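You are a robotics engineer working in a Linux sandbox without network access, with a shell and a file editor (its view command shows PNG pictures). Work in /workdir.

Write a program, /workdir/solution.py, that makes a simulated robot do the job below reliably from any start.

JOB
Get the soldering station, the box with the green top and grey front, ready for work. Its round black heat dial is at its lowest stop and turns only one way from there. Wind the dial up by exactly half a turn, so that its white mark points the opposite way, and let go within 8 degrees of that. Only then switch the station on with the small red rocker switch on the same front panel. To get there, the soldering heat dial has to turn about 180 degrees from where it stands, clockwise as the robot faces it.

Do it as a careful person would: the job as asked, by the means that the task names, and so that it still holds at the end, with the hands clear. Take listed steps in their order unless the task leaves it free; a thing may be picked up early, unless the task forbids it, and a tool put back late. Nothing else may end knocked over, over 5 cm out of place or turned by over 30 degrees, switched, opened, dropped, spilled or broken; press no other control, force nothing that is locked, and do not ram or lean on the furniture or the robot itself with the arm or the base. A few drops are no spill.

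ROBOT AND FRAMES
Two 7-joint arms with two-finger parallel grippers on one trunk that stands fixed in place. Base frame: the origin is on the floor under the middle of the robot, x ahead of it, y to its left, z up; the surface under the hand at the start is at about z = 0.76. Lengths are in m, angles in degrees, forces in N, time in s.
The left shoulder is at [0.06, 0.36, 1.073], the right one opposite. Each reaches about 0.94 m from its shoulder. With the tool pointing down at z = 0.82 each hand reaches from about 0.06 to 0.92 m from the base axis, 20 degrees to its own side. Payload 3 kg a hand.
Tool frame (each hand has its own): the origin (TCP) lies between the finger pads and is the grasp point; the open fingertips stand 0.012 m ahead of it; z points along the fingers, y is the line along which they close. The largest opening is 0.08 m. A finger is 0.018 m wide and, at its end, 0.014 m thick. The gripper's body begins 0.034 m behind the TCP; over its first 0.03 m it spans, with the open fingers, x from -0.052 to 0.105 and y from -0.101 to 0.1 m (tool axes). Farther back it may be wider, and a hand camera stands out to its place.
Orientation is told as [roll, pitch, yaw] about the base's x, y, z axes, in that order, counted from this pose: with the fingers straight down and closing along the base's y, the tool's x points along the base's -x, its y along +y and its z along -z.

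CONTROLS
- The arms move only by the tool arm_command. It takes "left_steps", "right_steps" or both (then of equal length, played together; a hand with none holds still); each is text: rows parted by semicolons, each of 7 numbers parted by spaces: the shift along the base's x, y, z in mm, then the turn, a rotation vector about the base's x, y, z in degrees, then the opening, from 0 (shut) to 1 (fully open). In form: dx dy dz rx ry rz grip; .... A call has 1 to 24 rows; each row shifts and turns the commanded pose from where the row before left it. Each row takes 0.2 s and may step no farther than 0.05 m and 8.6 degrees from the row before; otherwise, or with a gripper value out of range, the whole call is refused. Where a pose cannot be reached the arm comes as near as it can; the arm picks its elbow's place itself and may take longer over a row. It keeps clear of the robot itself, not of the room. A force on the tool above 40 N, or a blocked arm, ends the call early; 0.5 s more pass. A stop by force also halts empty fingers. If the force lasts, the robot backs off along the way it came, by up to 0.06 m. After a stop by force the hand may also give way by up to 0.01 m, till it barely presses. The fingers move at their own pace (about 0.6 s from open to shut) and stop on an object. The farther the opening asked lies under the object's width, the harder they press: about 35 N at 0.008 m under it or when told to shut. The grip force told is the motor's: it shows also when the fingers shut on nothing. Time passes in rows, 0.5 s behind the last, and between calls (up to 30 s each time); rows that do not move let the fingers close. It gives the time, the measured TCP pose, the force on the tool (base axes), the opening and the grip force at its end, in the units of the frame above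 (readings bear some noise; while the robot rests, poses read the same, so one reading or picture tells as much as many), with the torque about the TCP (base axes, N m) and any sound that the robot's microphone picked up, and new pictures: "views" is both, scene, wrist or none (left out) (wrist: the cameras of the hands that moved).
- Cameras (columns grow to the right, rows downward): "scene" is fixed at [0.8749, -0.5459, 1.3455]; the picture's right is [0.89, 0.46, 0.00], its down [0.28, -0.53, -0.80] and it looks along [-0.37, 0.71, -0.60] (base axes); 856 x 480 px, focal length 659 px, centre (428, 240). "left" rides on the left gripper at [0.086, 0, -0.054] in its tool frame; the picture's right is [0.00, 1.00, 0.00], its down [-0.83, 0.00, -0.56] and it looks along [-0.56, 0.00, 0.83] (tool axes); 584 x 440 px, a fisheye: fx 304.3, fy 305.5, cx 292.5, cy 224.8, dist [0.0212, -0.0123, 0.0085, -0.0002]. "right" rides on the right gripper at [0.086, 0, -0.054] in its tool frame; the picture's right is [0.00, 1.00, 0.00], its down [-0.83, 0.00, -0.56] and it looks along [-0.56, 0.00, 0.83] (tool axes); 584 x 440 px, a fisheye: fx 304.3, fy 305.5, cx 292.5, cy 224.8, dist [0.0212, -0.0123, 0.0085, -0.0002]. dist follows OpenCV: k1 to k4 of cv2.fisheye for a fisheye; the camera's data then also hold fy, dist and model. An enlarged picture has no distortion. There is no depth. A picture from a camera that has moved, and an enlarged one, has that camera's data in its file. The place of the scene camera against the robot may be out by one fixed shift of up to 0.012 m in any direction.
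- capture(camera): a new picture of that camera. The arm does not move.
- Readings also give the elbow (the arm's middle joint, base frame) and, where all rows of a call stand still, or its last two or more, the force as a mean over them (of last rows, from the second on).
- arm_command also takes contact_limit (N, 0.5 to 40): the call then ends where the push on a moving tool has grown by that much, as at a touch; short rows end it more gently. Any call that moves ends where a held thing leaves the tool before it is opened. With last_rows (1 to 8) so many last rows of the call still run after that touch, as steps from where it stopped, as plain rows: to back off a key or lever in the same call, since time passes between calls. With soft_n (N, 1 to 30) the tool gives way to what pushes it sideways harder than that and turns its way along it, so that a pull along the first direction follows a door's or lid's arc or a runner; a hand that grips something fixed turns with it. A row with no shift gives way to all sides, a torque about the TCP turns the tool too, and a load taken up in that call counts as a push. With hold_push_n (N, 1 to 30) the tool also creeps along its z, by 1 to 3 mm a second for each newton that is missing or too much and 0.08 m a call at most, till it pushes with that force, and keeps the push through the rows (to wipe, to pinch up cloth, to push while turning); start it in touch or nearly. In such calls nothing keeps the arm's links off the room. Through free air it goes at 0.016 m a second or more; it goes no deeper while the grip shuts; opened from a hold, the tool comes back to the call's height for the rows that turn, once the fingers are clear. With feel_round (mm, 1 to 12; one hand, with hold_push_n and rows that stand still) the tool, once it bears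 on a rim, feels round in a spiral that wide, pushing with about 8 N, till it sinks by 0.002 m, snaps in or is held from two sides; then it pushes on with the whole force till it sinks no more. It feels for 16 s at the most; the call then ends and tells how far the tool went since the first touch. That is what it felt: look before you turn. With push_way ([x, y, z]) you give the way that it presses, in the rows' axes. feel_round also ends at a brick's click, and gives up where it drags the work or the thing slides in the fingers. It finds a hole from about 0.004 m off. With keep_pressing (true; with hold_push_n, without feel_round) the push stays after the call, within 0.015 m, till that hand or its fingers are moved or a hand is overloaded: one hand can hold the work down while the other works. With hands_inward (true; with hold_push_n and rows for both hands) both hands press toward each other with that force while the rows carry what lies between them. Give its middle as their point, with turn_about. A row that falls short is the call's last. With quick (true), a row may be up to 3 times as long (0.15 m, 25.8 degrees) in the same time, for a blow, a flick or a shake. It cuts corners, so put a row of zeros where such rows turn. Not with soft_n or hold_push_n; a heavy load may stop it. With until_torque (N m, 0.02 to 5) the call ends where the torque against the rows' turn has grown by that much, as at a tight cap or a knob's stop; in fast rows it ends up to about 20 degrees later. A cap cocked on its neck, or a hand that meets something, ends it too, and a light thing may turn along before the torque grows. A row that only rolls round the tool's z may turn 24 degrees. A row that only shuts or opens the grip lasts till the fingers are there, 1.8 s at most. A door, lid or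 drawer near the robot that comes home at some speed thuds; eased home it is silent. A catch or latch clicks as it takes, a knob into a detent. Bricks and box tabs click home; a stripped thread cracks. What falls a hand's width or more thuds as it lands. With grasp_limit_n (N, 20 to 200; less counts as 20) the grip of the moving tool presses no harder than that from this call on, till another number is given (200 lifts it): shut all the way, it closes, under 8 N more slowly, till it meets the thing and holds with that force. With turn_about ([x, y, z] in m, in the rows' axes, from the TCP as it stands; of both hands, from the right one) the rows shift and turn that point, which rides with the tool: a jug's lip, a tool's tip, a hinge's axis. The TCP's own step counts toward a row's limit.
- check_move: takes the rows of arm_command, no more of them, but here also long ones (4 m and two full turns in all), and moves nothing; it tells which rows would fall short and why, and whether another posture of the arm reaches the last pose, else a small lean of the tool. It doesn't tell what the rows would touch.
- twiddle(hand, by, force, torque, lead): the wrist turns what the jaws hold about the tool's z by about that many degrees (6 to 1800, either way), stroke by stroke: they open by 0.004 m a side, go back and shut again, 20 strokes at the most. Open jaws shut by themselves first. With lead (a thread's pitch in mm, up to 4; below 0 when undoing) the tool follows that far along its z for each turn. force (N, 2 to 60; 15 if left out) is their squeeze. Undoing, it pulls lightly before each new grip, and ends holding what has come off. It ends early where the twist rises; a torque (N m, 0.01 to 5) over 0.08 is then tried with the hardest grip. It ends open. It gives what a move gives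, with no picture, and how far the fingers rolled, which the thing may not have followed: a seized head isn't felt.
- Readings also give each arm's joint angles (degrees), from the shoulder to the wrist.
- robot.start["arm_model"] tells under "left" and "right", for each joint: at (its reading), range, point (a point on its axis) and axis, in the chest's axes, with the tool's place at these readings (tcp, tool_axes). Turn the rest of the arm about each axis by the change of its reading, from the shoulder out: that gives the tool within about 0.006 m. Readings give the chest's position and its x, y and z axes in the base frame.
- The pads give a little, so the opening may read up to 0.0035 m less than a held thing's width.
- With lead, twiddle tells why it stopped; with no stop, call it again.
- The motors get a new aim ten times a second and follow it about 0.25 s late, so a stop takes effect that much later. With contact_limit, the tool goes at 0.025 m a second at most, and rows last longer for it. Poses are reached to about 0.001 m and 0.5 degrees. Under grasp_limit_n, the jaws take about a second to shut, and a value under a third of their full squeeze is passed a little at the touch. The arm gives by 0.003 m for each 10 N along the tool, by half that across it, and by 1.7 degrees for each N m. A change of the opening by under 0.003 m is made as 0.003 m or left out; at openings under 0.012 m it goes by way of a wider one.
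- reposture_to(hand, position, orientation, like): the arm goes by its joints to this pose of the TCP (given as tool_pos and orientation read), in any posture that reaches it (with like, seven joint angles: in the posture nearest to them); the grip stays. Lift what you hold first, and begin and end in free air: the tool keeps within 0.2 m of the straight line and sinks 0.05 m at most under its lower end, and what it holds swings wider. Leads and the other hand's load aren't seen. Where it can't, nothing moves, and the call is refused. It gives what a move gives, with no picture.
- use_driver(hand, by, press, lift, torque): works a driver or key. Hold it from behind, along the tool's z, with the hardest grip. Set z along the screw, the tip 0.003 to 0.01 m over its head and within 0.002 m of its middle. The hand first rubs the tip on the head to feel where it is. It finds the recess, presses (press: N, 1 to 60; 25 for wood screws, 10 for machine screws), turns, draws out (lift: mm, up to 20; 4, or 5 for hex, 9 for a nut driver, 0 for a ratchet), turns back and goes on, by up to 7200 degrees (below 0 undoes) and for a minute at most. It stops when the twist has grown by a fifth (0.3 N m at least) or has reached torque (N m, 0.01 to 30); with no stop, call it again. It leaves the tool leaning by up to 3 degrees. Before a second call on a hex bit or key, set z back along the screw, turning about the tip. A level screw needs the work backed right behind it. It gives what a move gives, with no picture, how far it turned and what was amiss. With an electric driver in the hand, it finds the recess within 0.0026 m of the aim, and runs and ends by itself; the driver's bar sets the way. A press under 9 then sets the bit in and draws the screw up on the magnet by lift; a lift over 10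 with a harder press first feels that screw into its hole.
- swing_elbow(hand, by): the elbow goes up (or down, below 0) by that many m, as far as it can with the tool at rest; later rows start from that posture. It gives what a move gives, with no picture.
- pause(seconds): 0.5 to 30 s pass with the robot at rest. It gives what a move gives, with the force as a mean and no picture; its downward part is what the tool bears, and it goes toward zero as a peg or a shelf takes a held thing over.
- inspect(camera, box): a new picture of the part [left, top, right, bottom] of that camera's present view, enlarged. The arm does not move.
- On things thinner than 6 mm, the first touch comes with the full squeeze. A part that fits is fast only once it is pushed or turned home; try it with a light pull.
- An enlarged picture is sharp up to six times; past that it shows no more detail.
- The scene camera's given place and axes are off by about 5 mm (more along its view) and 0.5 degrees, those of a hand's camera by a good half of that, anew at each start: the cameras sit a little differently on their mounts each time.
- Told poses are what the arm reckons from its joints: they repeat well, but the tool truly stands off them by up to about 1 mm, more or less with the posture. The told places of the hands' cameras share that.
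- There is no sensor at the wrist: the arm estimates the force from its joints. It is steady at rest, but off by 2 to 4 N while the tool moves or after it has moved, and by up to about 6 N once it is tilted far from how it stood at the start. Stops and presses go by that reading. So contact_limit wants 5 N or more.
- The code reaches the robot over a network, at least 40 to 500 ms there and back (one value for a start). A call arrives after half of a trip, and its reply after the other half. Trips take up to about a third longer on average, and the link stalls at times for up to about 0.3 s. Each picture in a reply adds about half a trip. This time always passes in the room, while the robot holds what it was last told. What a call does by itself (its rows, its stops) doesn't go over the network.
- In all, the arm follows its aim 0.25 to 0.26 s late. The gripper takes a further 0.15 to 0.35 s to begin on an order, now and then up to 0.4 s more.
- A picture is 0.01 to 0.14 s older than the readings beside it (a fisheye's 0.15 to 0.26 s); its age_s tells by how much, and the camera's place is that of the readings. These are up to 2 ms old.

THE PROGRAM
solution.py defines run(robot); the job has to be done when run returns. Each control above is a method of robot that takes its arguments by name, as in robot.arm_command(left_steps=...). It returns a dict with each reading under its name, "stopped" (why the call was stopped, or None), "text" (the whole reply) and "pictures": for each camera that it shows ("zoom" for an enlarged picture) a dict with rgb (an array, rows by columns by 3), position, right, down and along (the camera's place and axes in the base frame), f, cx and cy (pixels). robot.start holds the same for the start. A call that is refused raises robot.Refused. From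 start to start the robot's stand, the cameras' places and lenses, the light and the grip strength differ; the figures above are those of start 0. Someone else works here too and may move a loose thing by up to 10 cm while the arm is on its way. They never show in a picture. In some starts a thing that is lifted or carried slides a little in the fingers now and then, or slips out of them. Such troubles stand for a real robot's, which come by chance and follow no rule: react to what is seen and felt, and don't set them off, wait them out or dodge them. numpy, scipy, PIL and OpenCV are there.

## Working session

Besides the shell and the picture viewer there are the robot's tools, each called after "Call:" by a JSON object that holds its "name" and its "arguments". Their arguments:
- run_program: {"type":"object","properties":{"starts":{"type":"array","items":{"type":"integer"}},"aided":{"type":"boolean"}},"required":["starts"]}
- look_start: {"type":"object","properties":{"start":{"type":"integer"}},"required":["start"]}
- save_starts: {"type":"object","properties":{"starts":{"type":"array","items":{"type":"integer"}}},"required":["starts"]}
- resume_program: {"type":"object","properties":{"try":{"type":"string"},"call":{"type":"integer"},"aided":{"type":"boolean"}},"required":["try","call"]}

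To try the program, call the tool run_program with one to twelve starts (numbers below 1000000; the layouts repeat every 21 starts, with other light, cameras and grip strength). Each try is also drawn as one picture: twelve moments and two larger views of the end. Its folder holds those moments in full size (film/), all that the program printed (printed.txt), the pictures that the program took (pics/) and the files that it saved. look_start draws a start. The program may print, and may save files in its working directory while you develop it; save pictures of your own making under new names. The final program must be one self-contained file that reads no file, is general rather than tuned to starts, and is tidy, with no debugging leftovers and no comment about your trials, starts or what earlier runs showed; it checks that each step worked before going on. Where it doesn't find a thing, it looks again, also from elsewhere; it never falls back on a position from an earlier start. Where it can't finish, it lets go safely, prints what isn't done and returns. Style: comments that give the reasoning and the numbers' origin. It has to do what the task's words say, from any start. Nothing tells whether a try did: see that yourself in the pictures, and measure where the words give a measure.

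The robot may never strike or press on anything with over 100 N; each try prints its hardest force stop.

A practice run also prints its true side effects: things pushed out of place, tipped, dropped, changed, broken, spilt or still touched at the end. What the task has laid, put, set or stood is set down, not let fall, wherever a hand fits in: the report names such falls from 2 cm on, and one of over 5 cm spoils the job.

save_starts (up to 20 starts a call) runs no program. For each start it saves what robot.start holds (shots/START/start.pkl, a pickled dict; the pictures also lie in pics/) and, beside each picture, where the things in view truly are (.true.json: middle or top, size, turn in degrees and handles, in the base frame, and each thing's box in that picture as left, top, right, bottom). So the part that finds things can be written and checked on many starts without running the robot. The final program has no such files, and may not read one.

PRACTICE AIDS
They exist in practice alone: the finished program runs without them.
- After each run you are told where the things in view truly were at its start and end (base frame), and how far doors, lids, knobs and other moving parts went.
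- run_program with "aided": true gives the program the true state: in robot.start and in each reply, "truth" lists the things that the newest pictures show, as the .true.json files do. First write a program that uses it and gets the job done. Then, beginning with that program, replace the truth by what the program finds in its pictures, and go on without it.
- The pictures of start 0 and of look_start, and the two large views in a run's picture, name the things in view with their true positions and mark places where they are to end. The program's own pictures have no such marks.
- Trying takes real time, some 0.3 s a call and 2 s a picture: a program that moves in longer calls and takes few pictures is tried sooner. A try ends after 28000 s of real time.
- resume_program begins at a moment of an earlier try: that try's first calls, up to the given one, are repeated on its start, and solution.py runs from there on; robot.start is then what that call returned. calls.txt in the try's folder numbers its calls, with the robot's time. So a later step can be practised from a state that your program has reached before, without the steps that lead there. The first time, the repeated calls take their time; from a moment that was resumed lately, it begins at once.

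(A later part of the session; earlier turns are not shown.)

Call:
{"name": "run_program", "arguments": {"starts": [2111,2112,2113,2114,2115,2116,2117,2118,2119,2120]}}

```text
start 2111: the program ran to its end; ended at 95 s after 46 calls; force stops 0; side effects: none; picture: runs/017_start2111/film.png
truly, at the start (base frame, m): soldering heat dial middle [0.844, 0.008, 0.793], turned to 0.0 degrees (shut 0.0, open 270.0); soldering station switch middle [0.845, -0.053, 0.786], turned to -24.0 degrees (shut -24.0, open 24.0); finished repairs tray middle [0.64, -0.41, 0.774], turned -90.0 degrees; solder reel middle [0.72, -0.28, 0.774], turned -90.0 degrees; precision screwdriver middle [0.596, 0.319, 0.764], turned 76.0 degrees; metal spudger middle [0.622, 0.314, 0.762], turned -102.0 degrees; soldering iron stand middle [0.692, -0.166, 0.781], turned 180.0 degrees; cleaning brush middle [0.56, 0.331, 0.767], turned -88.0 degrees; white charging case lid middle [0.824, 0.216, 0.863], turned to -0.0 degrees (shut 0.0, open 105.0); cleaning cloth middle [0.719, 0.304, 0.772], its own corners [[0.683, 0.37, 0.763], [0.678, 0.364, 0.769], [0.661, 0.359, 0.772], [0.683, 0.37, 0.78]], 28% lying open; white earbud middle [0.682, 0.386, 0.767], turned 162.0 degrees; cell tester middle [0.665, 0.17, 0.786], turned -90.0 degrees; soldering iron middle [0.684, -0.15, 0.794], turned 180.0 degrees; silicone ear tip middle [0.676, 0.401, 0.765], turned 162.0 degrees; earbud charging case middle [0.847, 0.222, 0.863], turned 104.0 degrees; cell test button middle [0.63, 0.141, 0.784], slid to -0.0 (shut 0.0, open 0.002)
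truly, at the end (base frame, m): soldering heat dial middle [0.844, 0.008, 0.793], turned to 181.0 degrees (shut 0.0, open 270.0); soldering station switch middle [0.845, -0.053, 0.795], turned to 24.0 degrees (shut -24.0, open 24.0); alcohol dispenser middle [0.745, 0.05, 0.799], turned -90.0 degrees; soldering iron middle [0.684, -0.15, 0.794], turned 180.0 degrees; length of solder wire middle [0.721, -0.052, 0.76], turned -80.0 degrees; charging circuit board middle [0.66, -0.015, 0.762], turned -82.0 degrees; soldering station middle [0.92, -0.02, 0.805], turned -90.0 degrees; soldering iron stand middle [0.692, -0.166, 0.781], turned 180.0 degrees; charging circuit board middle [0.595, -0.005, 0.762], turned -104.0 degrees; spray bottle trigger middle [0.882, -0.281, 0.985], turned to -0.0 degrees (shut 0.0, open 20.0); cell test button middle [0.63, 0.141, 0.784], slid to -0.0 (shut 0.0, open 0.002); cleaning brush middle [0.56, 0.331, 0.767], turned -88.0 degrees; cell tester middle [0.665, 0.17, 0.786], turned -90.0 degrees; white charging case lid middle [0.824, 0.216, 0.863], turned to -0.0 degrees (shut 0.0, open 105.0); silicone ear tip middle [0.58, 0.09, 0.763], turned -98.0 degrees; earbud charging case middle [0.847, 0.222, 0.863], turned 104.0 degrees
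truly, parts that move: soldering heat dial turns from 0 (shut) to 270 (open) degrees: 0 at the start, 0 to 181 on the way, 181 at the end; soldering station switch turns from -24 (shut) to 24 (open) degrees: -24 at the start, -24 to 24 on the way, 24 at the end; white charging case lid turns from 0 (shut) to 105 (open) degrees: -0 at the start, -0 to -0 on the way, -0 at the end; cell test button slides from 0 (shut) to 2 (open) mm: -0 at the start, -0 to -0 on the way, -0 at the end; pliers handle turns from 0 (shut) to 25 (open) degrees: -0 at the start, -0 to -0 on the way, -0 at the end; spray bottle trigger turns from 0 (shut) to 20 (open) degrees: -0 at the start, -0 to -0 on the way, -0 at the end
The dial is wound up by 179.7 degrees and the station is on.

start 2112: the program ran to its end; ended at 84 s after 46 calls; force stops 0; side effects: none; picture: runs/017_start2112/film.png
truly, at the start (base frame, m): soldering heat dial middle [0.794, 0.008, 0.793], turned to 0.0 degrees (shut 0.0, open 270.0); soldering station switch middle [0.795, -0.053, 0.786], turned to -24.0 degrees (shut -24.0, open 24.0); soldering iron stand middle [0.642, -0.166, 0.781], turned 180.0 degrees; soldering iron middle [0.634, -0.15, 0.794], turned 180.0 degrees; solder reel middle [0.67, -0.28, 0.774], turned -90.0 degrees; charging circuit board middle [0.545, -0.005, 0.762], turned -104.0 degrees; cell test button middle [0.58, 0.141, 0.784], slid to -0.0 (shut 0.0, open 0.002); cell tester middle [0.615, 0.17, 0.786], turned -90.0 degrees; cleaning brush middle [0.51, 0.331, 0.767], turned -88.0 degrees; precision screwdriver middle [0.546, 0.319, 0.764], turned 76.0 degrees; finished repairs tray middle [0.59, -0.41, 0.774], turned -90.0 degrees; charging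 circuit board middle [0.61, -0.015, 0.762], turned -82.0 degrees; length of solder wire middle [0.671, -0.052, 0.76], turned -80.0 degrees; metal spudger middle [0.572, 0.314, 0.762], turned -102.0 degrees; silicone ear tip middle [0.53, 0.09, 0.763], turned -98.0 degrees; cleaning cloth middle [0.669, 0.304, 0.772], its own corners [[0.633, 0.37, 0.763], [0.628, 0.364, 0.769], [0.611, 0.359, 0.772], [0.633, 0.37, 0.78]], 28% lying open
truly, at the end (base frame, m): soldering heat dial middle [0.794, 0.008, 0.793], turned to 180.3 degrees (shut 0.0, open 270.0); soldering station switch middle [0.795, -0.053, 0.795], turned to 24.0 degrees (shut -24.0, open 24.0); alcohol dispenser middle [0.695, 0.05, 0.799], turned -90.0 degrees; soldering iron middle [0.634, -0.15, 0.794], turned 180.0 degrees; length of solder wire middle [0.671, -0.052, 0.76], turned -80.0 degrees; charging circuit board middle [0.61, -0.015, 0.762], turned -82.0 degrees; soldering station middle [0.87, -0.02, 0.805], turned -90.0 degrees; soldering iron stand middle [0.642, -0.166, 0.781], turned 180.0 degrees; charging circuit board middle [0.545, -0.005, 0.762], turned -104.0 degrees; spray bottle trigger middle [0.832, -0.281, 0.985], turned to -0.0 degrees (shut 0.0, open 20.0); cell test button middle [0.58, 0.141, 0.784], slid to -0.0 (shut 0.0, open 0.002); cleaning brush middle [0.51, 0.331, 0.767], turned -88.0 degrees; cell tester middle [0.615, 0.17, 0.786], turned -90.0 degrees; white charging case lid middle [0.774, 0.216, 0.863], turned to -0.0 degrees (shut 0.0, open 105.0); precision screwdriver middle [0.546, 0.319, 0.764], turned 76.0 degrees; silicone ear tip middle [0.53, 0.09, 0.763], turned -98.0 degrees
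truly, parts that move: soldering heat dial turns from 0 (shut) to 270 (open) degrees: 0 at the start, 0 to 180.3 on the way, 180.3 at the end; soldering station switch turns from -24 (shut) to 24 (open) degrees: -24 at the start, -24 to 24 on the way, 24 at the end; cell test button slides from 0 (shut) to 2 (open) mm: -0 at the start, -0 to -0 on the way, -0 at the end; pliers handle turns from 0 (shut) to 25 (open) degrees: -0 at the start, -0 to -0 on the way, -0 at the end; spray bottle trigger turns from 0 (shut) to 20 (open) degrees: -0 at the start, -0 to -0 on the way, -0 at the end; white charging case lid turns from 0 (shut) to 105 (open) degrees: -0 at the start, -0 to -0 on the way, -0 at the end
The dial is wound up by 180.3 degrees and the station is on.

start 2113: the program ran to its end; ended at 97 s after 46 calls; force stops 0; side effects: none; picture: runs/017_start2113/film.png
truly, at the start (base frame, m): soldering heat dial middle [0.794, 0.058, 0.793], turned to 0.0 degrees (shut 0.0, open 270.0); soldering station switch middle [0.795, -0.003, 0.786], turned to -24.0 degrees (shut -24.0, open 24.0); spray bottle trigger middle [0.832, -0.231, 0.985], turned to -0.0 degrees (shut 0.0, open 20.0); cell test button middle [0.58, 0.191, 0.784], slid to -0.0 (shut 0.0, open 0.002); cell tester middle [0.615, 0.22, 0.786], turned -90.0 degrees; silicone ear tip middle [0.53, 0.14, 0.763], turned -98.0 degrees; solder reel middle [0.67, -0.23, 0.774], turned -90.0 degrees; spray bottle middle [0.82, -0.265, 0.895], turned -110.0 degrees; precision screwdriver middle [0.546, 0.369, 0.764], turned 76.0 degrees; cleaning brush middle [0.51, 0.381, 0.767], turned -88.0 degrees; metal spudger middle [0.572, 0.364, 0.762], turned -102.0 degrees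; finished repairs tray middle [0.59, -0.36, 0.774], turned -90.0 degrees; soldering iron middle [0.634, -0.1, 0.794], turned 180.0 degrees; charging circuit board middle [0.545, 0.045, 0.762], turned -104.0 degrees; soldering iron stand middle [0.642, -0.116, 0.781], turned 180.0 degrees; alcohol dispenser middle [0.695, 0.1, 0.799], turned -90.0 degrees
truly, at the end (base frame, m): soldering heat dial middle [0.794, 0.058, 0.793], turned to 179.1 degrees (shut 0.0, open 270.0); soldering station switch middle [0.795, -0.003, 0.795], turned to 24.0 degrees (shut -24.0, open 24.0); alcohol dispenser middle [0.695, 0.1, 0.799], turned -90.0 degrees; soldering iron middle [0.634, -0.1, 0.794], turned 180.0 degrees; length of solder wire middle [0.671, -0.002, 0.76], turned -80.0 degrees; charging circuit board middle [0.61, 0.035, 0.762], turned -82.0 degrees; soldering station middle [0.87, 0.03, 0.805], turned -90.0 degrees; soldering iron stand middle [0.642, -0.116, 0.781], turned 180.0 degrees; charging circuit board middle [0.545, 0.045, 0.762], turned -104.0 degrees; spray bottle trigger middle [0.832, -0.231, 0.985], turned to -0.0 degrees (shut 0.0, open 20.0); cleaning brush middle [0.51, 0.381, 0.767], turned -88.0 degrees; cell test button middle [0.58, 0.191, 0.784], slid to -0.0 (shut 0.0, open 0.002); precision screwdriver middle [0.546, 0.369, 0.764], turned 76.0 degrees; cell tester middle [0.615, 0.22, 0.786], turned -90.0 degrees; white charging case lid middle [0.774, 0.266, 0.863], turned to -0.0 degrees (shut 0.0, open 105.0); silicone ear tip middle [0.53, 0.14, 0.763], turned -98.0 degrees
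truly, parts that move: soldering heat dial turns from 0 (shut) to 270 (open) degrees: 0 at the start, 0 to 179.1 on the way, 179.1 at the end; soldering station switch turns from -24 (shut) to 24 (open) degrees: -24 at the start, -24 to 24 on the way, 24 at the end; spray bottle trigger turns from 0 (shut) to 20 (open) degrees: -0 at the start, -0 to -0 on the way, -0 at the end; cell test button slides from 0 (shut) to 2 (open) mm: -0 at the start, -0 to -0 on the way, -0 at the end; pliers handle turns from 0 (shut) to 25 (open) degrees: -0 at the start, -0 to -0 on the way, -0 at the end; white charging case lid turns from 0 (shut) to 105 (open) degrees: -0 at the start, -0 to -0 on the way, -0 at the end
The dial is wound up by 179.2 degrees and the station is on.

start 2114: the program ran to its end; ended at 94 s after 46 calls; force stops 0; side effects: none; picture: runs/017_start2114/film.png
truly, at the start (base frame, m): soldering heat dial middle [0.794, -0.042, 0.793], turned to 0.0 degrees (shut 0.0, open 270.0); soldering station switch middle [0.795, -0.103, 0.786], turned to -24.0 degrees (shut -24.0, open 24.0); cell test button middle [0.58, 0.091, 0.784], slid to -0.0 (shut 0.0, open 0.002); cell tester middle [0.615, 0.12, 0.786], turned -90.0 degrees; precision screwdriver middle [0.546, 0.269, 0.764], turned 76.0 degrees; cleaning brush middle [0.51, 0.281, 0.767], turned -88.0 degrees; soldering iron middle [0.634, -0.2, 0.794], turned 180.0 degrees; soldering iron stand middle [0.642, -0.216, 0.781], turned 180.0 degrees; metal spudger middle [0.572, 0.264, 0.762], turned -102.0 degrees; solder reel middle [0.67, -0.33, 0.774], turned -90.0 degrees; silicone ear tip middle [0.53, 0.04, 0.763], turned -98.0 degrees; cleaning cloth middle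 [0.669, 0.254, 0.772], its own corners [[0.633, 0.32, 0.763], [0.628, 0.314, 0.769], [0.611, 0.309, 0.772], [0.633, 0.32, 0.78]], 28% lying open; earbud stem cover middle [0.63, 0.326, 0.763], turned 162.0 degrees; white earbud middle [0.632, 0.336, 0.767], turned 162.0 degrees; white charging case lid middle [0.774, 0.166, 0.863], turned to -0.0 degrees (shut 0.0, open 105.0); finished repairs tray middle [0.59, -0.46, 0.774], turned -90.0 degrees
truly, at the end (base frame, m): soldering heat dial middle [0.793, -0.042, 0.793], turned to 180.5 degrees (shut 0.0, open 270.0); soldering station switch middle [0.795, -0.103, 0.795], turned to 24.0 degrees (shut -24.0, open 24.0); alcohol dispenser middle [0.695, 0.0, 0.799], turned -90.0 degrees; soldering iron middle [0.634, -0.2, 0.794], turned 180.0 degrees; length of solder wire middle [0.671, -0.102, 0.76], turned -80.0 degrees; charging circuit board middle [0.61, -0.065, 0.762], turned -82.0 degrees; soldering station middle [0.87, -0.07, 0.805], turned -90.0 degrees; soldering iron stand middle [0.642, -0.216, 0.781], turned 180.0 degrees; charging circuit board middle [0.545, -0.055, 0.762], turned -104.0 degrees; spray bottle trigger middle [0.832, -0.331, 0.985], turned to -0.0 degrees (shut 0.0, open 20.0); cell test button middle [0.58, 0.091, 0.784], slid to -0.0 (shut 0.0, open 0.002); cell tester middle [0.615, 0.12, 0.786], turned -90.0 degrees; cleaning brush middle [0.51, 0.281, 0.767], turned -88.0 degrees; white charging case lid middle [0.774, 0.166, 0.863], turned to -0.0 degrees (shut 0.0, open 105.0); silicone ear tip middle [0.53, 0.04, 0.763], turned -98.0 degrees; precision screwdriver middle [0.546, 0.269, 0.764], turned 76.0 degrees
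truly, parts that move: soldering heat dial turns from 0 (shut) to 270 (open) degrees: 0 at the start, 0 to 180.5 on the way, 180.5 at the end; soldering station switch turns from -24 (shut) to 24 (open) degrees: -24 at the start, -24 to 24 on the way, 24 at the end; cell test button slides from 0 (shut) to 2 (open) mm: -0 at the start, -0 to -0 on the way, -0 at the end; white charging case lid turns from 0 (shut) to 105 (open) degrees: -0 at the start, -0 to -0 on the way, -0 at the end; spray bottle trigger turns from 0 (shut) to 20 (open) degrees: -0 at the start, -0 to -0 on the way, -0 at the end; pliers handle turns from 0 (shut) to 25 (open) degrees: -0 at the start, -0 to -0 on the way, -0 at the end
The dial is wound up by 180.6 degrees and the station is on.

start 2115: the program ran to its end; ended at 80 s after 46 calls; force stops 0; side effects: none; picture: runs/017_start2115/film.png
truly, at the start (base frame, m): soldering heat dial middle [0.794, 0.058, 0.793], turned to 0.0 degrees (shut 0.0, open 270.0); soldering station switch middle [0.795, -0.003, 0.786], turned to -24.0 degrees (shut -24.0, open 24.0); precision screwdriver middle [0.546, 0.369, 0.764], turned 76.0 degrees; cleaning brush middle [0.51, 0.381, 0.767], turned -88.0 degrees; metal spudger middle [0.572, 0.365, 0.762], turned -102.0 degrees; cell tester middle [0.615, 0.22, 0.786], turned -90.0 degrees; cell test button middle [0.58, 0.191, 0.784], slid to -0.0 (shut 0.0, open 0.002); cleaning cloth middle [0.669, 0.354, 0.772], its own corners [[0.633, 0.42, 0.763], [0.628, 0.414, 0.769], [0.611, 0.409, 0.772], [0.633, 0.42, 0.78]], 28% lying open; white earbud middle [0.632, 0.436, 0.767], turned 162.0 degrees; white charging case lid middle [0.774, 0.266, 0.863], turned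 to -0.0 degrees (shut 0.0, open 105.0); silicone ear tip middle [0.626, 0.451, 0.765], turned 162.0 degrees; silicone ear tip middle [0.53, 0.14, 0.763], turned -98.0 degrees; earbud charging case middle [0.797, 0.272, 0.863], turned 104.0 degrees; soldering iron stand middle [0.642, -0.116, 0.781], turned -180.0 degrees; solder reel middle [0.67, -0.23, 0.774], turned -90.0 degrees; pliers handle middle [0.615, 0.506, 0.765], turned to -0.0 degrees (shut 0.0, open 25.0)
truly, at the end (base frame, m): soldering heat dial middle [0.794, 0.058, 0.793], turned to 180.5 degrees (shut 0.0, open 270.0); soldering station switch middle [0.795, -0.003, 0.795], turned to 24.0 degrees (shut -24.0, open 24.0); alcohol dispenser middle [0.695, 0.1, 0.799], turned -90.0 degrees; soldering iron middle [0.634, -0.1, 0.794], turned -180.0 degrees; length of solder wire middle [0.671, -0.001, 0.76], turned -80.0 degrees; charging circuit board middle [0.61, 0.035, 0.762], turned -82.0 degrees; soldering station middle [0.87, 0.03, 0.805], turned -90.0 degrees; soldering iron stand middle [0.642, -0.116, 0.781], turned -180.0 degrees; charging circuit board middle [0.545, 0.045, 0.762], turned -104.0 degrees; spray bottle trigger middle [0.833, -0.231, 0.985], turned to -0.0 degrees (shut 0.0, open 20.0); cleaning brush middle [0.51, 0.381, 0.767], turned -88.0 degrees; cell test button middle [0.58, 0.191, 0.784], slid to -0.0 (shut 0.0, open 0.002); precision screwdriver middle [0.546, 0.369, 0.764], turned 76.0 degrees; cell tester middle [0.615, 0.22, 0.786], turned -90.0 degrees; white charging case lid middle [0.774, 0.266, 0.863], turned to -0.0 degrees (shut 0.0, open 105.0); silicone ear tip middle [0.53, 0.14, 0.763], turned -98.0 degrees
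truly, parts that move: soldering heat dial turns from 0 (shut) to 270 (open) degrees: 0 at the start, 0 to 180.5 on the way, 180.5 at the end; soldering station switch turns from -24 (shut) to 24 (open) degrees: -24 at the start, -24 to 24 on the way, 24 at the end; cell test button slides from 0 (shut) to 2 (open) mm: -0 at the start, -0 to -0 on the way, -0 at the end; white charging case lid turns from 0 (shut) to 105 (open) degrees: -0 at the start, -0 to -0 on the way, -0 at the end; pliers handle turns from 0 (shut) to 25 (open) degrees: -0 at the start, -0 to -0 on the way, -0 at the end; spray bottle trigger turns from 0 (shut) to 20 (open) degrees: -0 at the start, -0 to -0 on the way, -0 at the end
The dial is wound up by 180.2 degrees and the station is on.

start 2116: the program ran to its end; ended at 85 s after 46 calls; force stops 0; side effects: none; picture: runs/017_start2116/film.png
truly, at the start (base frame, m): soldering heat dial middle [0.894, -0.042, 0.793], turned to 0.0 degrees (shut 0.0, open 270.0); soldering station switch middle [0.895, -0.103, 0.786], turned to -24.0 degrees (shut -24.0, open 24.0); soldering iron stand middle [0.742, -0.216, 0.781], turned 180.0 degrees; soldering iron middle [0.734, -0.2, 0.794], turned 180.0 degrees; cleaning brush middle [0.61, 0.281, 0.767], turned -88.0 degrees; cell test button middle [0.68, 0.091, 0.784], slid to -0.0 (shut 0.0, open 0.002); precision screwdriver middle [0.646, 0.269, 0.764], turned 76.0 degrees; cell tester middle [0.715, 0.12, 0.786], turned -90.0 degrees; solder reel middle [0.77, -0.33, 0.774], turned -90.0 degrees; metal spudger middle [0.672, 0.264, 0.762], turned -102.0 degrees; silicone ear tip middle [0.63, 0.04, 0.763], turned -98.0 degrees; finished repairs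 tray middle [0.69, -0.46, 0.774], turned -90.0 degrees; charging circuit board middle [0.645, -0.055, 0.762], turned -104.0 degrees; charging circuit board middle [0.71, -0.065, 0.762], turned -82.0 degrees; cleaning cloth middle [0.769, 0.254, 0.772], its own corners [[0.733, 0.319, 0.763], [0.728, 0.314, 0.769], [0.711, 0.309, 0.772], [0.733, 0.32, 0.78]], 28% lying open; length of solder wire middle [0.771, -0.102, 0.76], turned -80.0 degrees
truly, at the end (base frame, m): soldering heat dial middle [0.894, -0.042, 0.793], turned to 182.2 degrees (shut 0.0, open 270.0); soldering station switch middle [0.895, -0.103, 0.795], turned to 24.0 degrees (shut -24.0, open 24.0); alcohol dispenser middle [0.795, 0.0, 0.799], turned -90.0 degrees; soldering iron middle [0.734, -0.2, 0.794], turned 180.0 degrees; length of solder wire middle [0.771, -0.102, 0.76], turned -80.0 degrees; charging circuit board middle [0.71, -0.065, 0.762], turned -82.0 degrees; soldering station middle [0.97, -0.07, 0.805], turned -90.0 degrees; soldering iron stand middle [0.742, -0.216, 0.781], turned 180.0 degrees; charging circuit board middle [0.645, -0.055, 0.762], turned -104.0 degrees; spray bottle trigger middle [0.932, -0.331, 0.985], turned to -0.0 degrees (shut 0.0, open 20.0); cell test button middle [0.68, 0.091, 0.784], slid to -0.0 (shut 0.0, open 0.002); cell tester middle [0.715, 0.12, 0.786], turned -90.0 degrees; white charging case lid middle [0.874, 0.166, 0.863], turned to -0.0 degrees (shut 0.0, open 105.0); silicone ear tip middle [0.63, 0.04, 0.763], turned -98.0 degrees; earbud charging case middle [0.897, 0.172, 0.863], turned 104.0 degrees; cleaning brush middle [0.61, 0.281, 0.767], turned -88.0 degrees
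truly, parts that move: soldering heat dial turns from 0 (shut) to 270 (open) degrees: 0 at the start, 0 to 182.2 on the way, 182.2 at the end; soldering station switch turns from -24 (shut) to 24 (open) degrees: -24 at the start, -24 to 24 on the way, 24 at the end; cell test button slides from 0 (shut) to 2 (open) mm: -0 at the start, -0 to -0 on the way, -0 at the end; blue charging case lid turns from 0 (shut) to 105 (open) degrees: -0 at the start, -0 to -0 on the way, -0 at the end; spray bottle trigger turns from 0 (shut) to 20 (open) degrees: -0 at the start, -0 to -0 on the way, -0 at the end; pliers handle turns from 0 (shut) to 25 (open) degrees: -0 at the start, -0 to -0 on the way, -0 at the end; white charging case lid turns from 0 (shut) to 105 (open) degrees: -0 at the start, -0 to -0 on the way, -0 at the end
The dial is wound up by 182.8 degrees and the station is on.

start 2117: the program ran to its end; ended at 91 s after 46 calls; force stops 0; side effects: none; picture: runs/017_start2117/film.png
truly, at the start (base frame, m): soldering heat dial middle [0.844, 0.008, 0.793], turned to 0.0 degrees (shut 0.0, open 270.0); soldering station switch middle [0.845, -0.053, 0.786], turned to -24.0 degrees (shut -24.0, open 24.0); soldering iron stand middle [0.692, -0.166, 0.781], turned 180.0 degrees; soldering iron middle [0.684, -0.15, 0.794], turned 180.0 degrees; solder reel middle [0.72, -0.28, 0.774], turned -90.0 degrees; cell test button middle [0.63, 0.141, 0.784], slid to -0.0 (shut 0.0, open 0.002); finished repairs tray middle [0.64, -0.41, 0.774], turned -90.0 degrees; cell tester middle [0.665, 0.17, 0.786], turned -90.0 degrees; silicone ear tip middle [0.58, 0.09, 0.763], turned -98.0 degrees; precision screwdriver middle [0.596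, 0.319, 0.764], turned 76.0 degrees; cleaning brush middle [0.56, 0.331, 0.767], turned -88.0 degrees; charging circuit board middle [0.595, -0.005, 0.762], turned -104.0 degrees; metal spudger middle [0.622, 0.314, 0.762], turned -102.0 degrees; length of solder wire middle [0.721, -0.052, 0.76], turned -80.0 degrees; charging circuit board middle [0.66, -0.015, 0.762], turned -82.0 degrees; spray bottle trigger middle [0.882, -0.281, 0.985], turned to -0.0 degrees (shut 0.0, open 20.0)
truly, at the end (base frame, m): soldering heat dial middle [0.844, 0.008, 0.793], turned to 179.8 degrees (shut 0.0, open 270.0); soldering station switch middle [0.845, -0.053, 0.795], turned to 23.8 degrees (shut -24.0, open 24.0); alcohol dispenser middle [0.745, 0.05, 0.799], turned -90.0 degrees; soldering iron middle [0.684, -0.15, 0.794], turned 180.0 degrees; length of solder wire middle [0.721, -0.052, 0.76], turned -80.0 degrees; charging circuit board middle [0.66, -0.015, 0.762], turned -82.0 degrees; soldering station middle [0.92, -0.02, 0.805], turned -90.0 degrees; soldering iron stand middle [0.692, -0.166, 0.781], turned 180.0 degrees; charging circuit board middle [0.595, -0.005, 0.762], turned -104.0 degrees; spray bottle trigger middle [0.882, -0.281, 0.985], turned to -0.0 degrees (shut 0.0, open 20.0); cell test button middle [0.63, 0.141, 0.784], slid to -0.0 (shut 0.0, open 0.002); cleaning brush middle [0.56, 0.331, 0.767], turned -88.0 degrees; cell tester middle [0.665, 0.17, 0.786], turned -90.0 degrees; white charging case lid middle [0.824, 0.216, 0.863], turned to -0.0 degrees (shut 0.0, open 105.0); silicone ear tip middle [0.58, 0.09, 0.763], turned -98.0 degrees; earbud charging case middle [0.847, 0.222, 0.863], turned 104.0 degrees
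truly, parts that move: soldering heat dial turns from 0 (shut) to 270 (open) degrees: 0 at the start, 0 to 179.8 on the way, 179.8 at the end; soldering station switch turns from -24 (shut) to 24 (open) degrees: -24 at the start, -24 to 23.8 on the way, 23.8 at the end; cell test button slides from 0 (shut) to 2 (open) mm: -0 at the start, -0 to -0 on the way, -0 at the end; spray bottle trigger turns from 0 (shut) to 20 (open) degrees: -0 at the start, -0 to -0 on the way, -0 at the end; pliers handle turns from 0 (shut) to 25 (open) degrees: -0 at the start, -0 to -0 on the way, -0 at the end; white charging case lid turns from 0 (shut) to 105 (open) degrees: -0 at the start, -0 to -0 on the way, -0 at the end
The dial is wound up by 180.3 degrees and the station is on.

start 2118: the program ran to its end; ended at 83 s after 46 calls; force stops 0; side effects: none; picture: runs/017_start2118/film.png
truly, at the start (base frame, m): soldering heat dial middle [0.844, 0.008, 0.793], turned to 0.0 degrees (shut 0.0, open 270.0); soldering station switch middle [0.845, -0.053, 0.786], turned to -24.0 degrees (shut -24.0, open 24.0); cell test button middle [0.63, 0.141, 0.784], slid to -0.0 (shut 0.0, open 0.002); cell tester middle [0.665, 0.17, 0.786], turned -90.0 degrees; silicone ear tip middle [0.58, 0.09, 0.763], turned -98.0 degrees; precision screwdriver middle [0.596, 0.319, 0.764], turned 76.0 degrees; cleaning brush middle [0.56, 0.331, 0.767], turned -88.0 degrees; metal spudger middle [0.622, 0.314, 0.762], turned -102.0 degrees; soldering iron middle [0.684, -0.15, 0.794], turned 180.0 degrees; soldering iron stand middle [0.692, -0.166, 0.781], turned 180.0 degrees; solder reel middle [0.72, -0.28, 0.774], turned -90.0 degrees; cleaning cloth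 middle [0.719, 0.304, 0.772], its own corners [[0.683, 0.37, 0.763], [0.678, 0.364, 0.769], [0.661, 0.359, 0.772], [0.683, 0.37, 0.78]], 28% lying open; charging circuit board middle [0.595, -0.005, 0.762], turned -104.0 degrees; white charging case lid middle [0.824, 0.216, 0.863], turned to -0.0 degrees (shut 0.0, open 105.0); finished repairs tray middle [0.64, -0.41, 0.774], turned -90.0 degrees; alcohol dispenser middle [0.745, 0.05, 0.799], turned -90.0 degrees
truly, at the end (base frame, m): soldering heat dial middle [0.843, 0.007, 0.793], turned to 178.4 degrees (shut 0.0, open 270.0); soldering station switch middle [0.845, -0.054, 0.795], turned to 23.9 degrees (shut -24.0, open 24.0); alcohol dispenser middle [0.745, 0.05, 0.799], turned -90.0 degrees; soldering iron middle [0.684, -0.15, 0.794], turned 180.0 degrees; length of solder wire middle [0.721, -0.052, 0.76], turned -80.0 degrees; charging circuit board middle [0.66, -0.015, 0.762], turned -82.0 degrees; soldering station middle [0.92, -0.02, 0.805], turned -90.0 degrees; soldering iron stand middle [0.692, -0.166, 0.781], turned 180.0 degrees; charging circuit board middle [0.595, -0.005, 0.762], turned -104.0 degrees; spray bottle trigger middle [0.882, -0.281, 0.985], turned to -0.0 degrees (shut 0.0, open 20.0); cell test button middle [0.63, 0.141, 0.784], slid to -0.0 (shut 0.0, open 0.002); cleaning brush middle [0.56, 0.331, 0.767], turned -88.0 degrees; cell tester middle [0.665, 0.17, 0.786], turned -90.0 degrees; white charging case lid middle [0.824, 0.216, 0.863], turned to -0.0 degrees (shut 0.0, open 105.0); silicone ear tip middle [0.58, 0.09, 0.763], turned -98.0 degrees; precision screwdriver middle [0.596, 0.319, 0.764], turned 76.0 degrees
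truly, parts that move: soldering heat dial turns from 0 (shut) to 270 (open) degrees: 0 at the start, 0 to 178.4 on the way, 178.4 at the end; soldering station switch turns from -24 (shut) to 24 (open) degrees: -24 at the start, -24 to 23.9 on the way, 23.9 at the end; cell test button slides from 0 (shut) to 2 (open) mm: -0 at the start, -0 to -0 on the way, -0 at the end; white charging case lid turns from 0 (shut) to 105 (open) degrees: -0 at the start, -0 to -0 on the way, -0 at the end; spray bottle trigger turns from 0 (shut) to 20 (open) degrees: -0 at the start, -0 to -0 on the way, -0 at the end; pliers handle turns from 0 (shut) to 25 (open) degrees: -0 at the start, -0 to -0 on the way, -0 at the end
The dial is wound up by 177.7 degrees and the station is on.

start 2119: the program ran to its end; ended at 85 s after 46 calls; force stops 0; side effects: none; picture: runs/017_start2119/film.png
truly, at the start (base frame, m): soldering heat dial middle [0.844, 0.008, 0.793], turned to 0.0 degrees (shut 0.0, open 270.0); soldering station switch middle [0.845, -0.053, 0.786], turned to -24.0 degrees (shut -24.0, open 24.0); cell tester middle [0.665, 0.17, 0.786], turned -90.0 degrees; cell test button middle [0.63, 0.141, 0.784], slid to -0.0 (shut 0.0, open 0.002); soldering iron stand middle [0.692, -0.166, 0.781], turned 180.0 degrees; solder reel middle [0.72, -0.28, 0.774], turned -90.0 degrees; precision screwdriver middle [0.596, 0.319, 0.764], turned 76.0 degrees; soldering iron middle [0.684, -0.15, 0.794], turned 180.0 degrees; cleaning brush middle [0.56, 0.331, 0.767], turned -88.0 degrees; metal spudger middle [0.622, 0.314, 0.762], turned -102.0 degrees; silicone ear tip middle [0.58, 0.09, 0.763], turned -98.0 degrees; finished repairs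 tray middle [0.64, -0.41, 0.774], turned -90.0 degrees; cleaning cloth middle [0.719, 0.304, 0.772], its own corners [[0.683, 0.37, 0.763], [0.678, 0.364, 0.769], [0.661, 0.359, 0.772], [0.683, 0.37, 0.78]], 28% lying open; white charging case lid middle [0.824, 0.216, 0.863], turned to -0.0 degrees (shut 0.0, open 105.0); earbud charging case middle [0.847, 0.222, 0.863], turned 104.0 degrees; white earbud middle [0.682, 0.386, 0.767], turned 162.0 degrees
truly, at the end (base frame, m): soldering heat dial middle [0.844, 0.008, 0.793], turned to 181.3 degrees (shut 0.0, open 270.0); soldering station switch middle [0.845, -0.053, 0.795], turned to 24.0 degrees (shut -24.0, open 24.0); alcohol dispenser middle [0.745, 0.05, 0.799], turned -90.0 degrees; soldering iron middle [0.684, -0.15, 0.794], turned 180.0 degrees; length of solder wire middle [0.721, -0.052, 0.76], turned -80.0 degrees; charging circuit board middle [0.66, -0.015, 0.762], turned -82.0 degrees; soldering station middle [0.92, -0.02, 0.805], turned -90.0 degrees; soldering iron stand middle [0.692, -0.166, 0.781], turned 180.0 degrees; charging circuit board middle [0.595, -0.005, 0.762], turned -104.0 degrees; spray bottle trigger middle [0.882, -0.281, 0.985], turned to -0.0 degrees (shut 0.0, open 20.0); cell test button middle [0.63, 0.141, 0.784], slid to -0.0 (shut 0.0, open 0.002); cleaning brush middle [0.56, 0.331, 0.767], turned -88.0 degrees; cell tester middle [0.665, 0.17, 0.786], turned -90.0 degrees; white charging case lid middle [0.824, 0.216, 0.863], turned to -0.0 degrees (shut 0.0, open 105.0); silicone ear tip middle [0.58, 0.09, 0.763], turned -98.0 degrees; earbud charging case middle [0.847, 0.222, 0.863], turned 104.0 degrees
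truly, parts that move: soldering heat dial turns from 0 (shut) to 270 (open) degrees: 0 at the start, 0 to 181.3 on the way, 181.3 at the end; soldering station switch turns from -24 (shut) to 24 (open) degrees: -24 at the start, -24 to 24 on the way, 24 at the end; cell test button slides from 0 (shut) to 2 (open) mm: -0 at the start, -0 to -0 on the way, -0 at the end; white charging case lid turns from 0 (shut) to 105 (open) degrees: -0 at the start, -0 to -0 on the way, -0 at the end; pliers handle turns from 0 (shut) to 25 (open) degrees: -0 at the start, -0 to -0 on the way, -0 at the end; spray bottle trigger turns from 0 (shut) to 20 (open) degrees: -0 at the start, -0 to -0 on the way, -0 at the end
The dial is wound up by 181.2 degrees and the station is on.

start 2120: the program ran to its end; ended at 82 s after 46 calls; force stops 0; side effects: none; picture: runs/017_start2120/film.png
truly, at the start (base frame, m): soldering heat dial middle [0.844, 0.008, 0.793], turned to 0.0 degrees (shut 0.0, open 270.0); soldering station switch middle [0.845, -0.053, 0.786], turned to -24.0 degrees (shut -24.0, open 24.0); cell tester middle [0.665, 0.17, 0.786], turned -90.0 degrees; precision screwdriver middle [0.596, 0.319, 0.764], turned 76.0 degrees; cell test button middle [0.63, 0.141, 0.784], slid to -0.0 (shut 0.0, open 0.002); cleaning brush middle [0.56, 0.331, 0.767], turned -88.0 degrees; metal spudger middle [0.622, 0.314, 0.762], turned -102.0 degrees; cleaning cloth middle [0.719, 0.304, 0.772], its own corners [[0.683, 0.37, 0.763], [0.678, 0.364, 0.769], [0.661, 0.359, 0.772], [0.683, 0.37, 0.78]], 28% lying open; white charging case lid middle [0.824, 0.216, 0.863], turned to -0.0 degrees (shut 0.0, open 105.0); white earbud middle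 [0.682, 0.386, 0.767], turned 162.0 degrees; silicone ear tip middle [0.58, 0.09, 0.763], turned -98.0 degrees; earbud charging case middle [0.847, 0.222, 0.863], turned 104.0 degrees; soldering iron stand middle [0.692, -0.166, 0.781], turned 180.0 degrees; silicone ear tip middle [0.676, 0.401, 0.765], turned 162.0 degrees; soldering iron middle [0.684, -0.15, 0.794], turned 180.0 degrees; alcohol dispenser middle [0.745, 0.05, 0.799], turned -90.0 degrees
truly, at the end (base frame, m): soldering heat dial middle [0.844, 0.008, 0.793], turned to 180.4 degrees (shut 0.0, open 270.0); soldering station switch middle [0.845, -0.053, 0.795], turned to 24.0 degrees (shut -24.0, open 24.0); alcohol dispenser middle [0.745, 0.05, 0.799], turned -90.0 degrees; soldering iron middle [0.684, -0.15, 0.794], turned 180.0 degrees; length of solder wire middle [0.721, -0.052, 0.76], turned -80.0 degrees; charging circuit board middle [0.66, -0.015, 0.762], turned -82.0 degrees; soldering station middle [0.92, -0.02, 0.805], turned -90.0 degrees; soldering iron stand middle [0.692, -0.166, 0.781], turned 180.0 degrees; charging circuit board middle [0.595, -0.005, 0.762], turned -104.0 degrees; spray bottle trigger middle [0.882, -0.281, 0.985], turned to -0.0 degrees (shut 0.0, open 20.0); cell test button middle [0.63, 0.141, 0.784], slid to -0.0 (shut 0.0, open 0.002); cleaning brush middle [0.56, 0.331, 0.767], turned -88.0 degrees; cell tester middle [0.665, 0.17, 0.786], turned -90.0 degrees; white charging case lid middle [0.824, 0.216, 0.863], turned to -0.0 degrees (shut 0.0, open 105.0); silicone ear tip middle [0.58, 0.09, 0.763], turned -98.0 degrees; earbud charging case middle [0.847, 0.222, 0.863], turned 104.0 degrees
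truly, parts that move: soldering heat dial turns from 0 (shut) to 270 (open) degrees: 0 at the start, 0 to 180.4 on the way, 180.4 at the end; soldering station switch turns from -24 (shut) to 24 (open) degrees: -24 at the start, -24 to 24 on the way, 24 at the end; cell test button slides from 0 (shut) to 2 (open) mm: -0 at the start, -0 to -0 on the way, -0 at the end; white charging case lid turns from 0 (shut) to 105 (open) degrees: -0 at the start, -0 to -0 on the way, -0 at the end; pliers handle turns from 0 (shut) to 25 (open) degrees: -0 at the start, -0 to -0 on the way, -0 at the end; spray bottle trigger turns from 0 (shut) to 20 (open) degrees: -0 at the start, -0 to -0 on the way, -0 at the end
The dial is wound up by 180.6 degrees and the station is on.
```

View /workdir/runs/017_start2116/film.png

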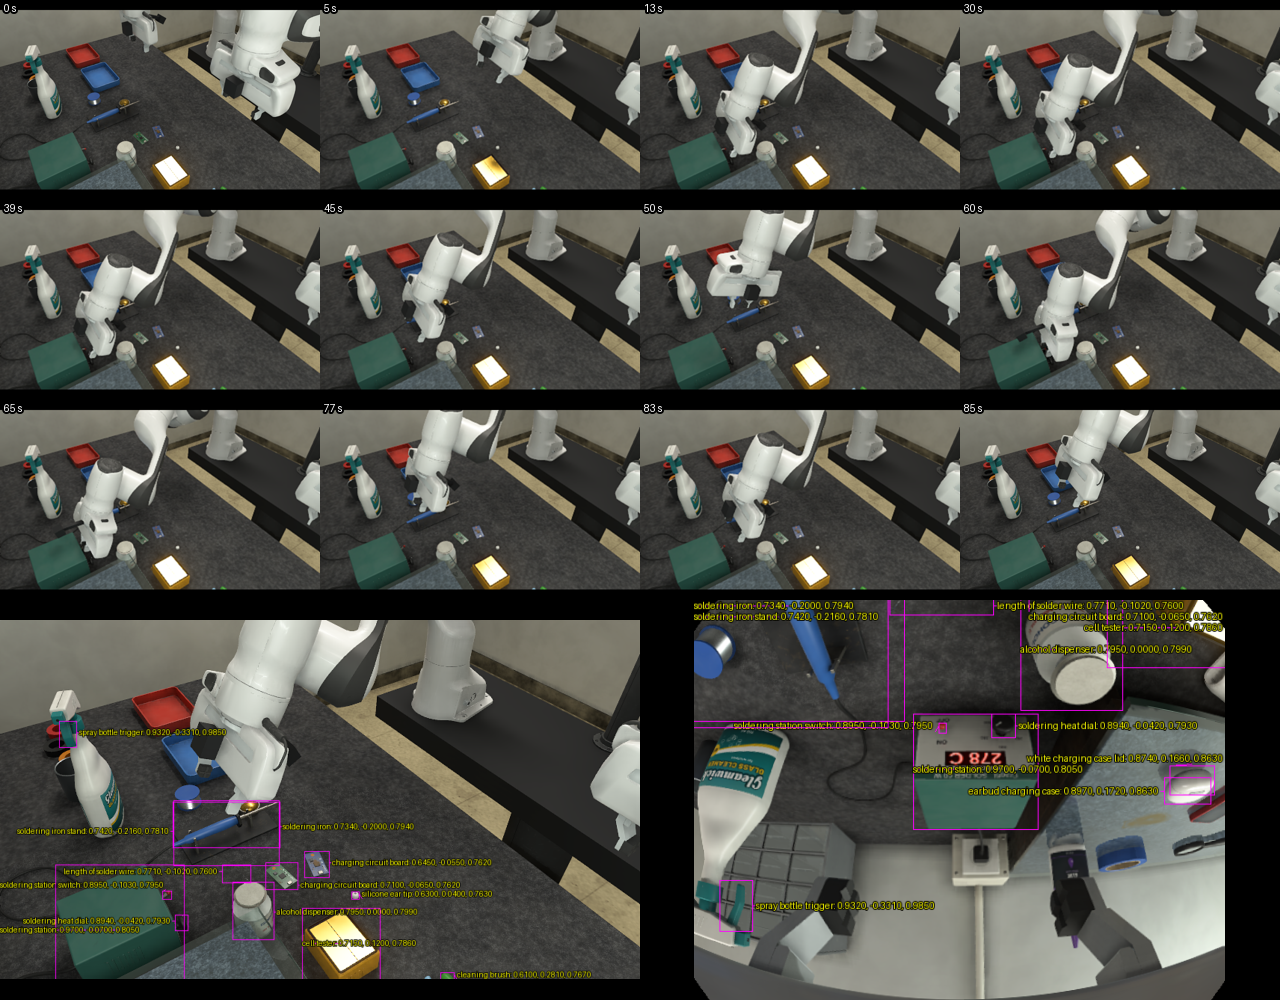

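```bash
cd /workdir; md5sum solution.py runs/017_start2120/solution.py runs/016_start2100/solution.py; cat runs/01[67]_*/printed.txt | grep -vc "wound up"
```

```text
000b3fcc47c7d104f14b60f30aefc6cd  solution.py
000b3fcc47c7d104f14b60f30aefc6cd  runs/017_start2120/solution.py
000b3fcc47c7d104f14b60f30aefc6cd  runs/016_start2100/solution.py
0
```

```bash
cd /workdir && md5sum solution.py dev/main.py && python3 -c "import ast;ast.parse(open('solution.py').read());print('parses')" && wc -l solution.py && grep -nE "open\(|pickle|truth|imwrite|np\.load|np\.save" solution.py; ls runs | tail -25
```

```text
000b3fcc47c7d104f14b60f30aefc6cd  solution.py
000b3fcc47c7d104f14b60f30aefc6cd  dev/main.py
parses
714 solution.py
013_start111
013_start121
014_start108
015_start108
016_start2100
016_start2101
016_start2102
016_start2103
016_start2104
016_start2105
016_start2106
016_start2107
016_start2108
016_start2109
016_start2110
017_start2111
017_start2112
017_start2113
017_start2114
017_start2115
017_start2116
017_start2117
017_start2118
017_start2119
017_start2120
```

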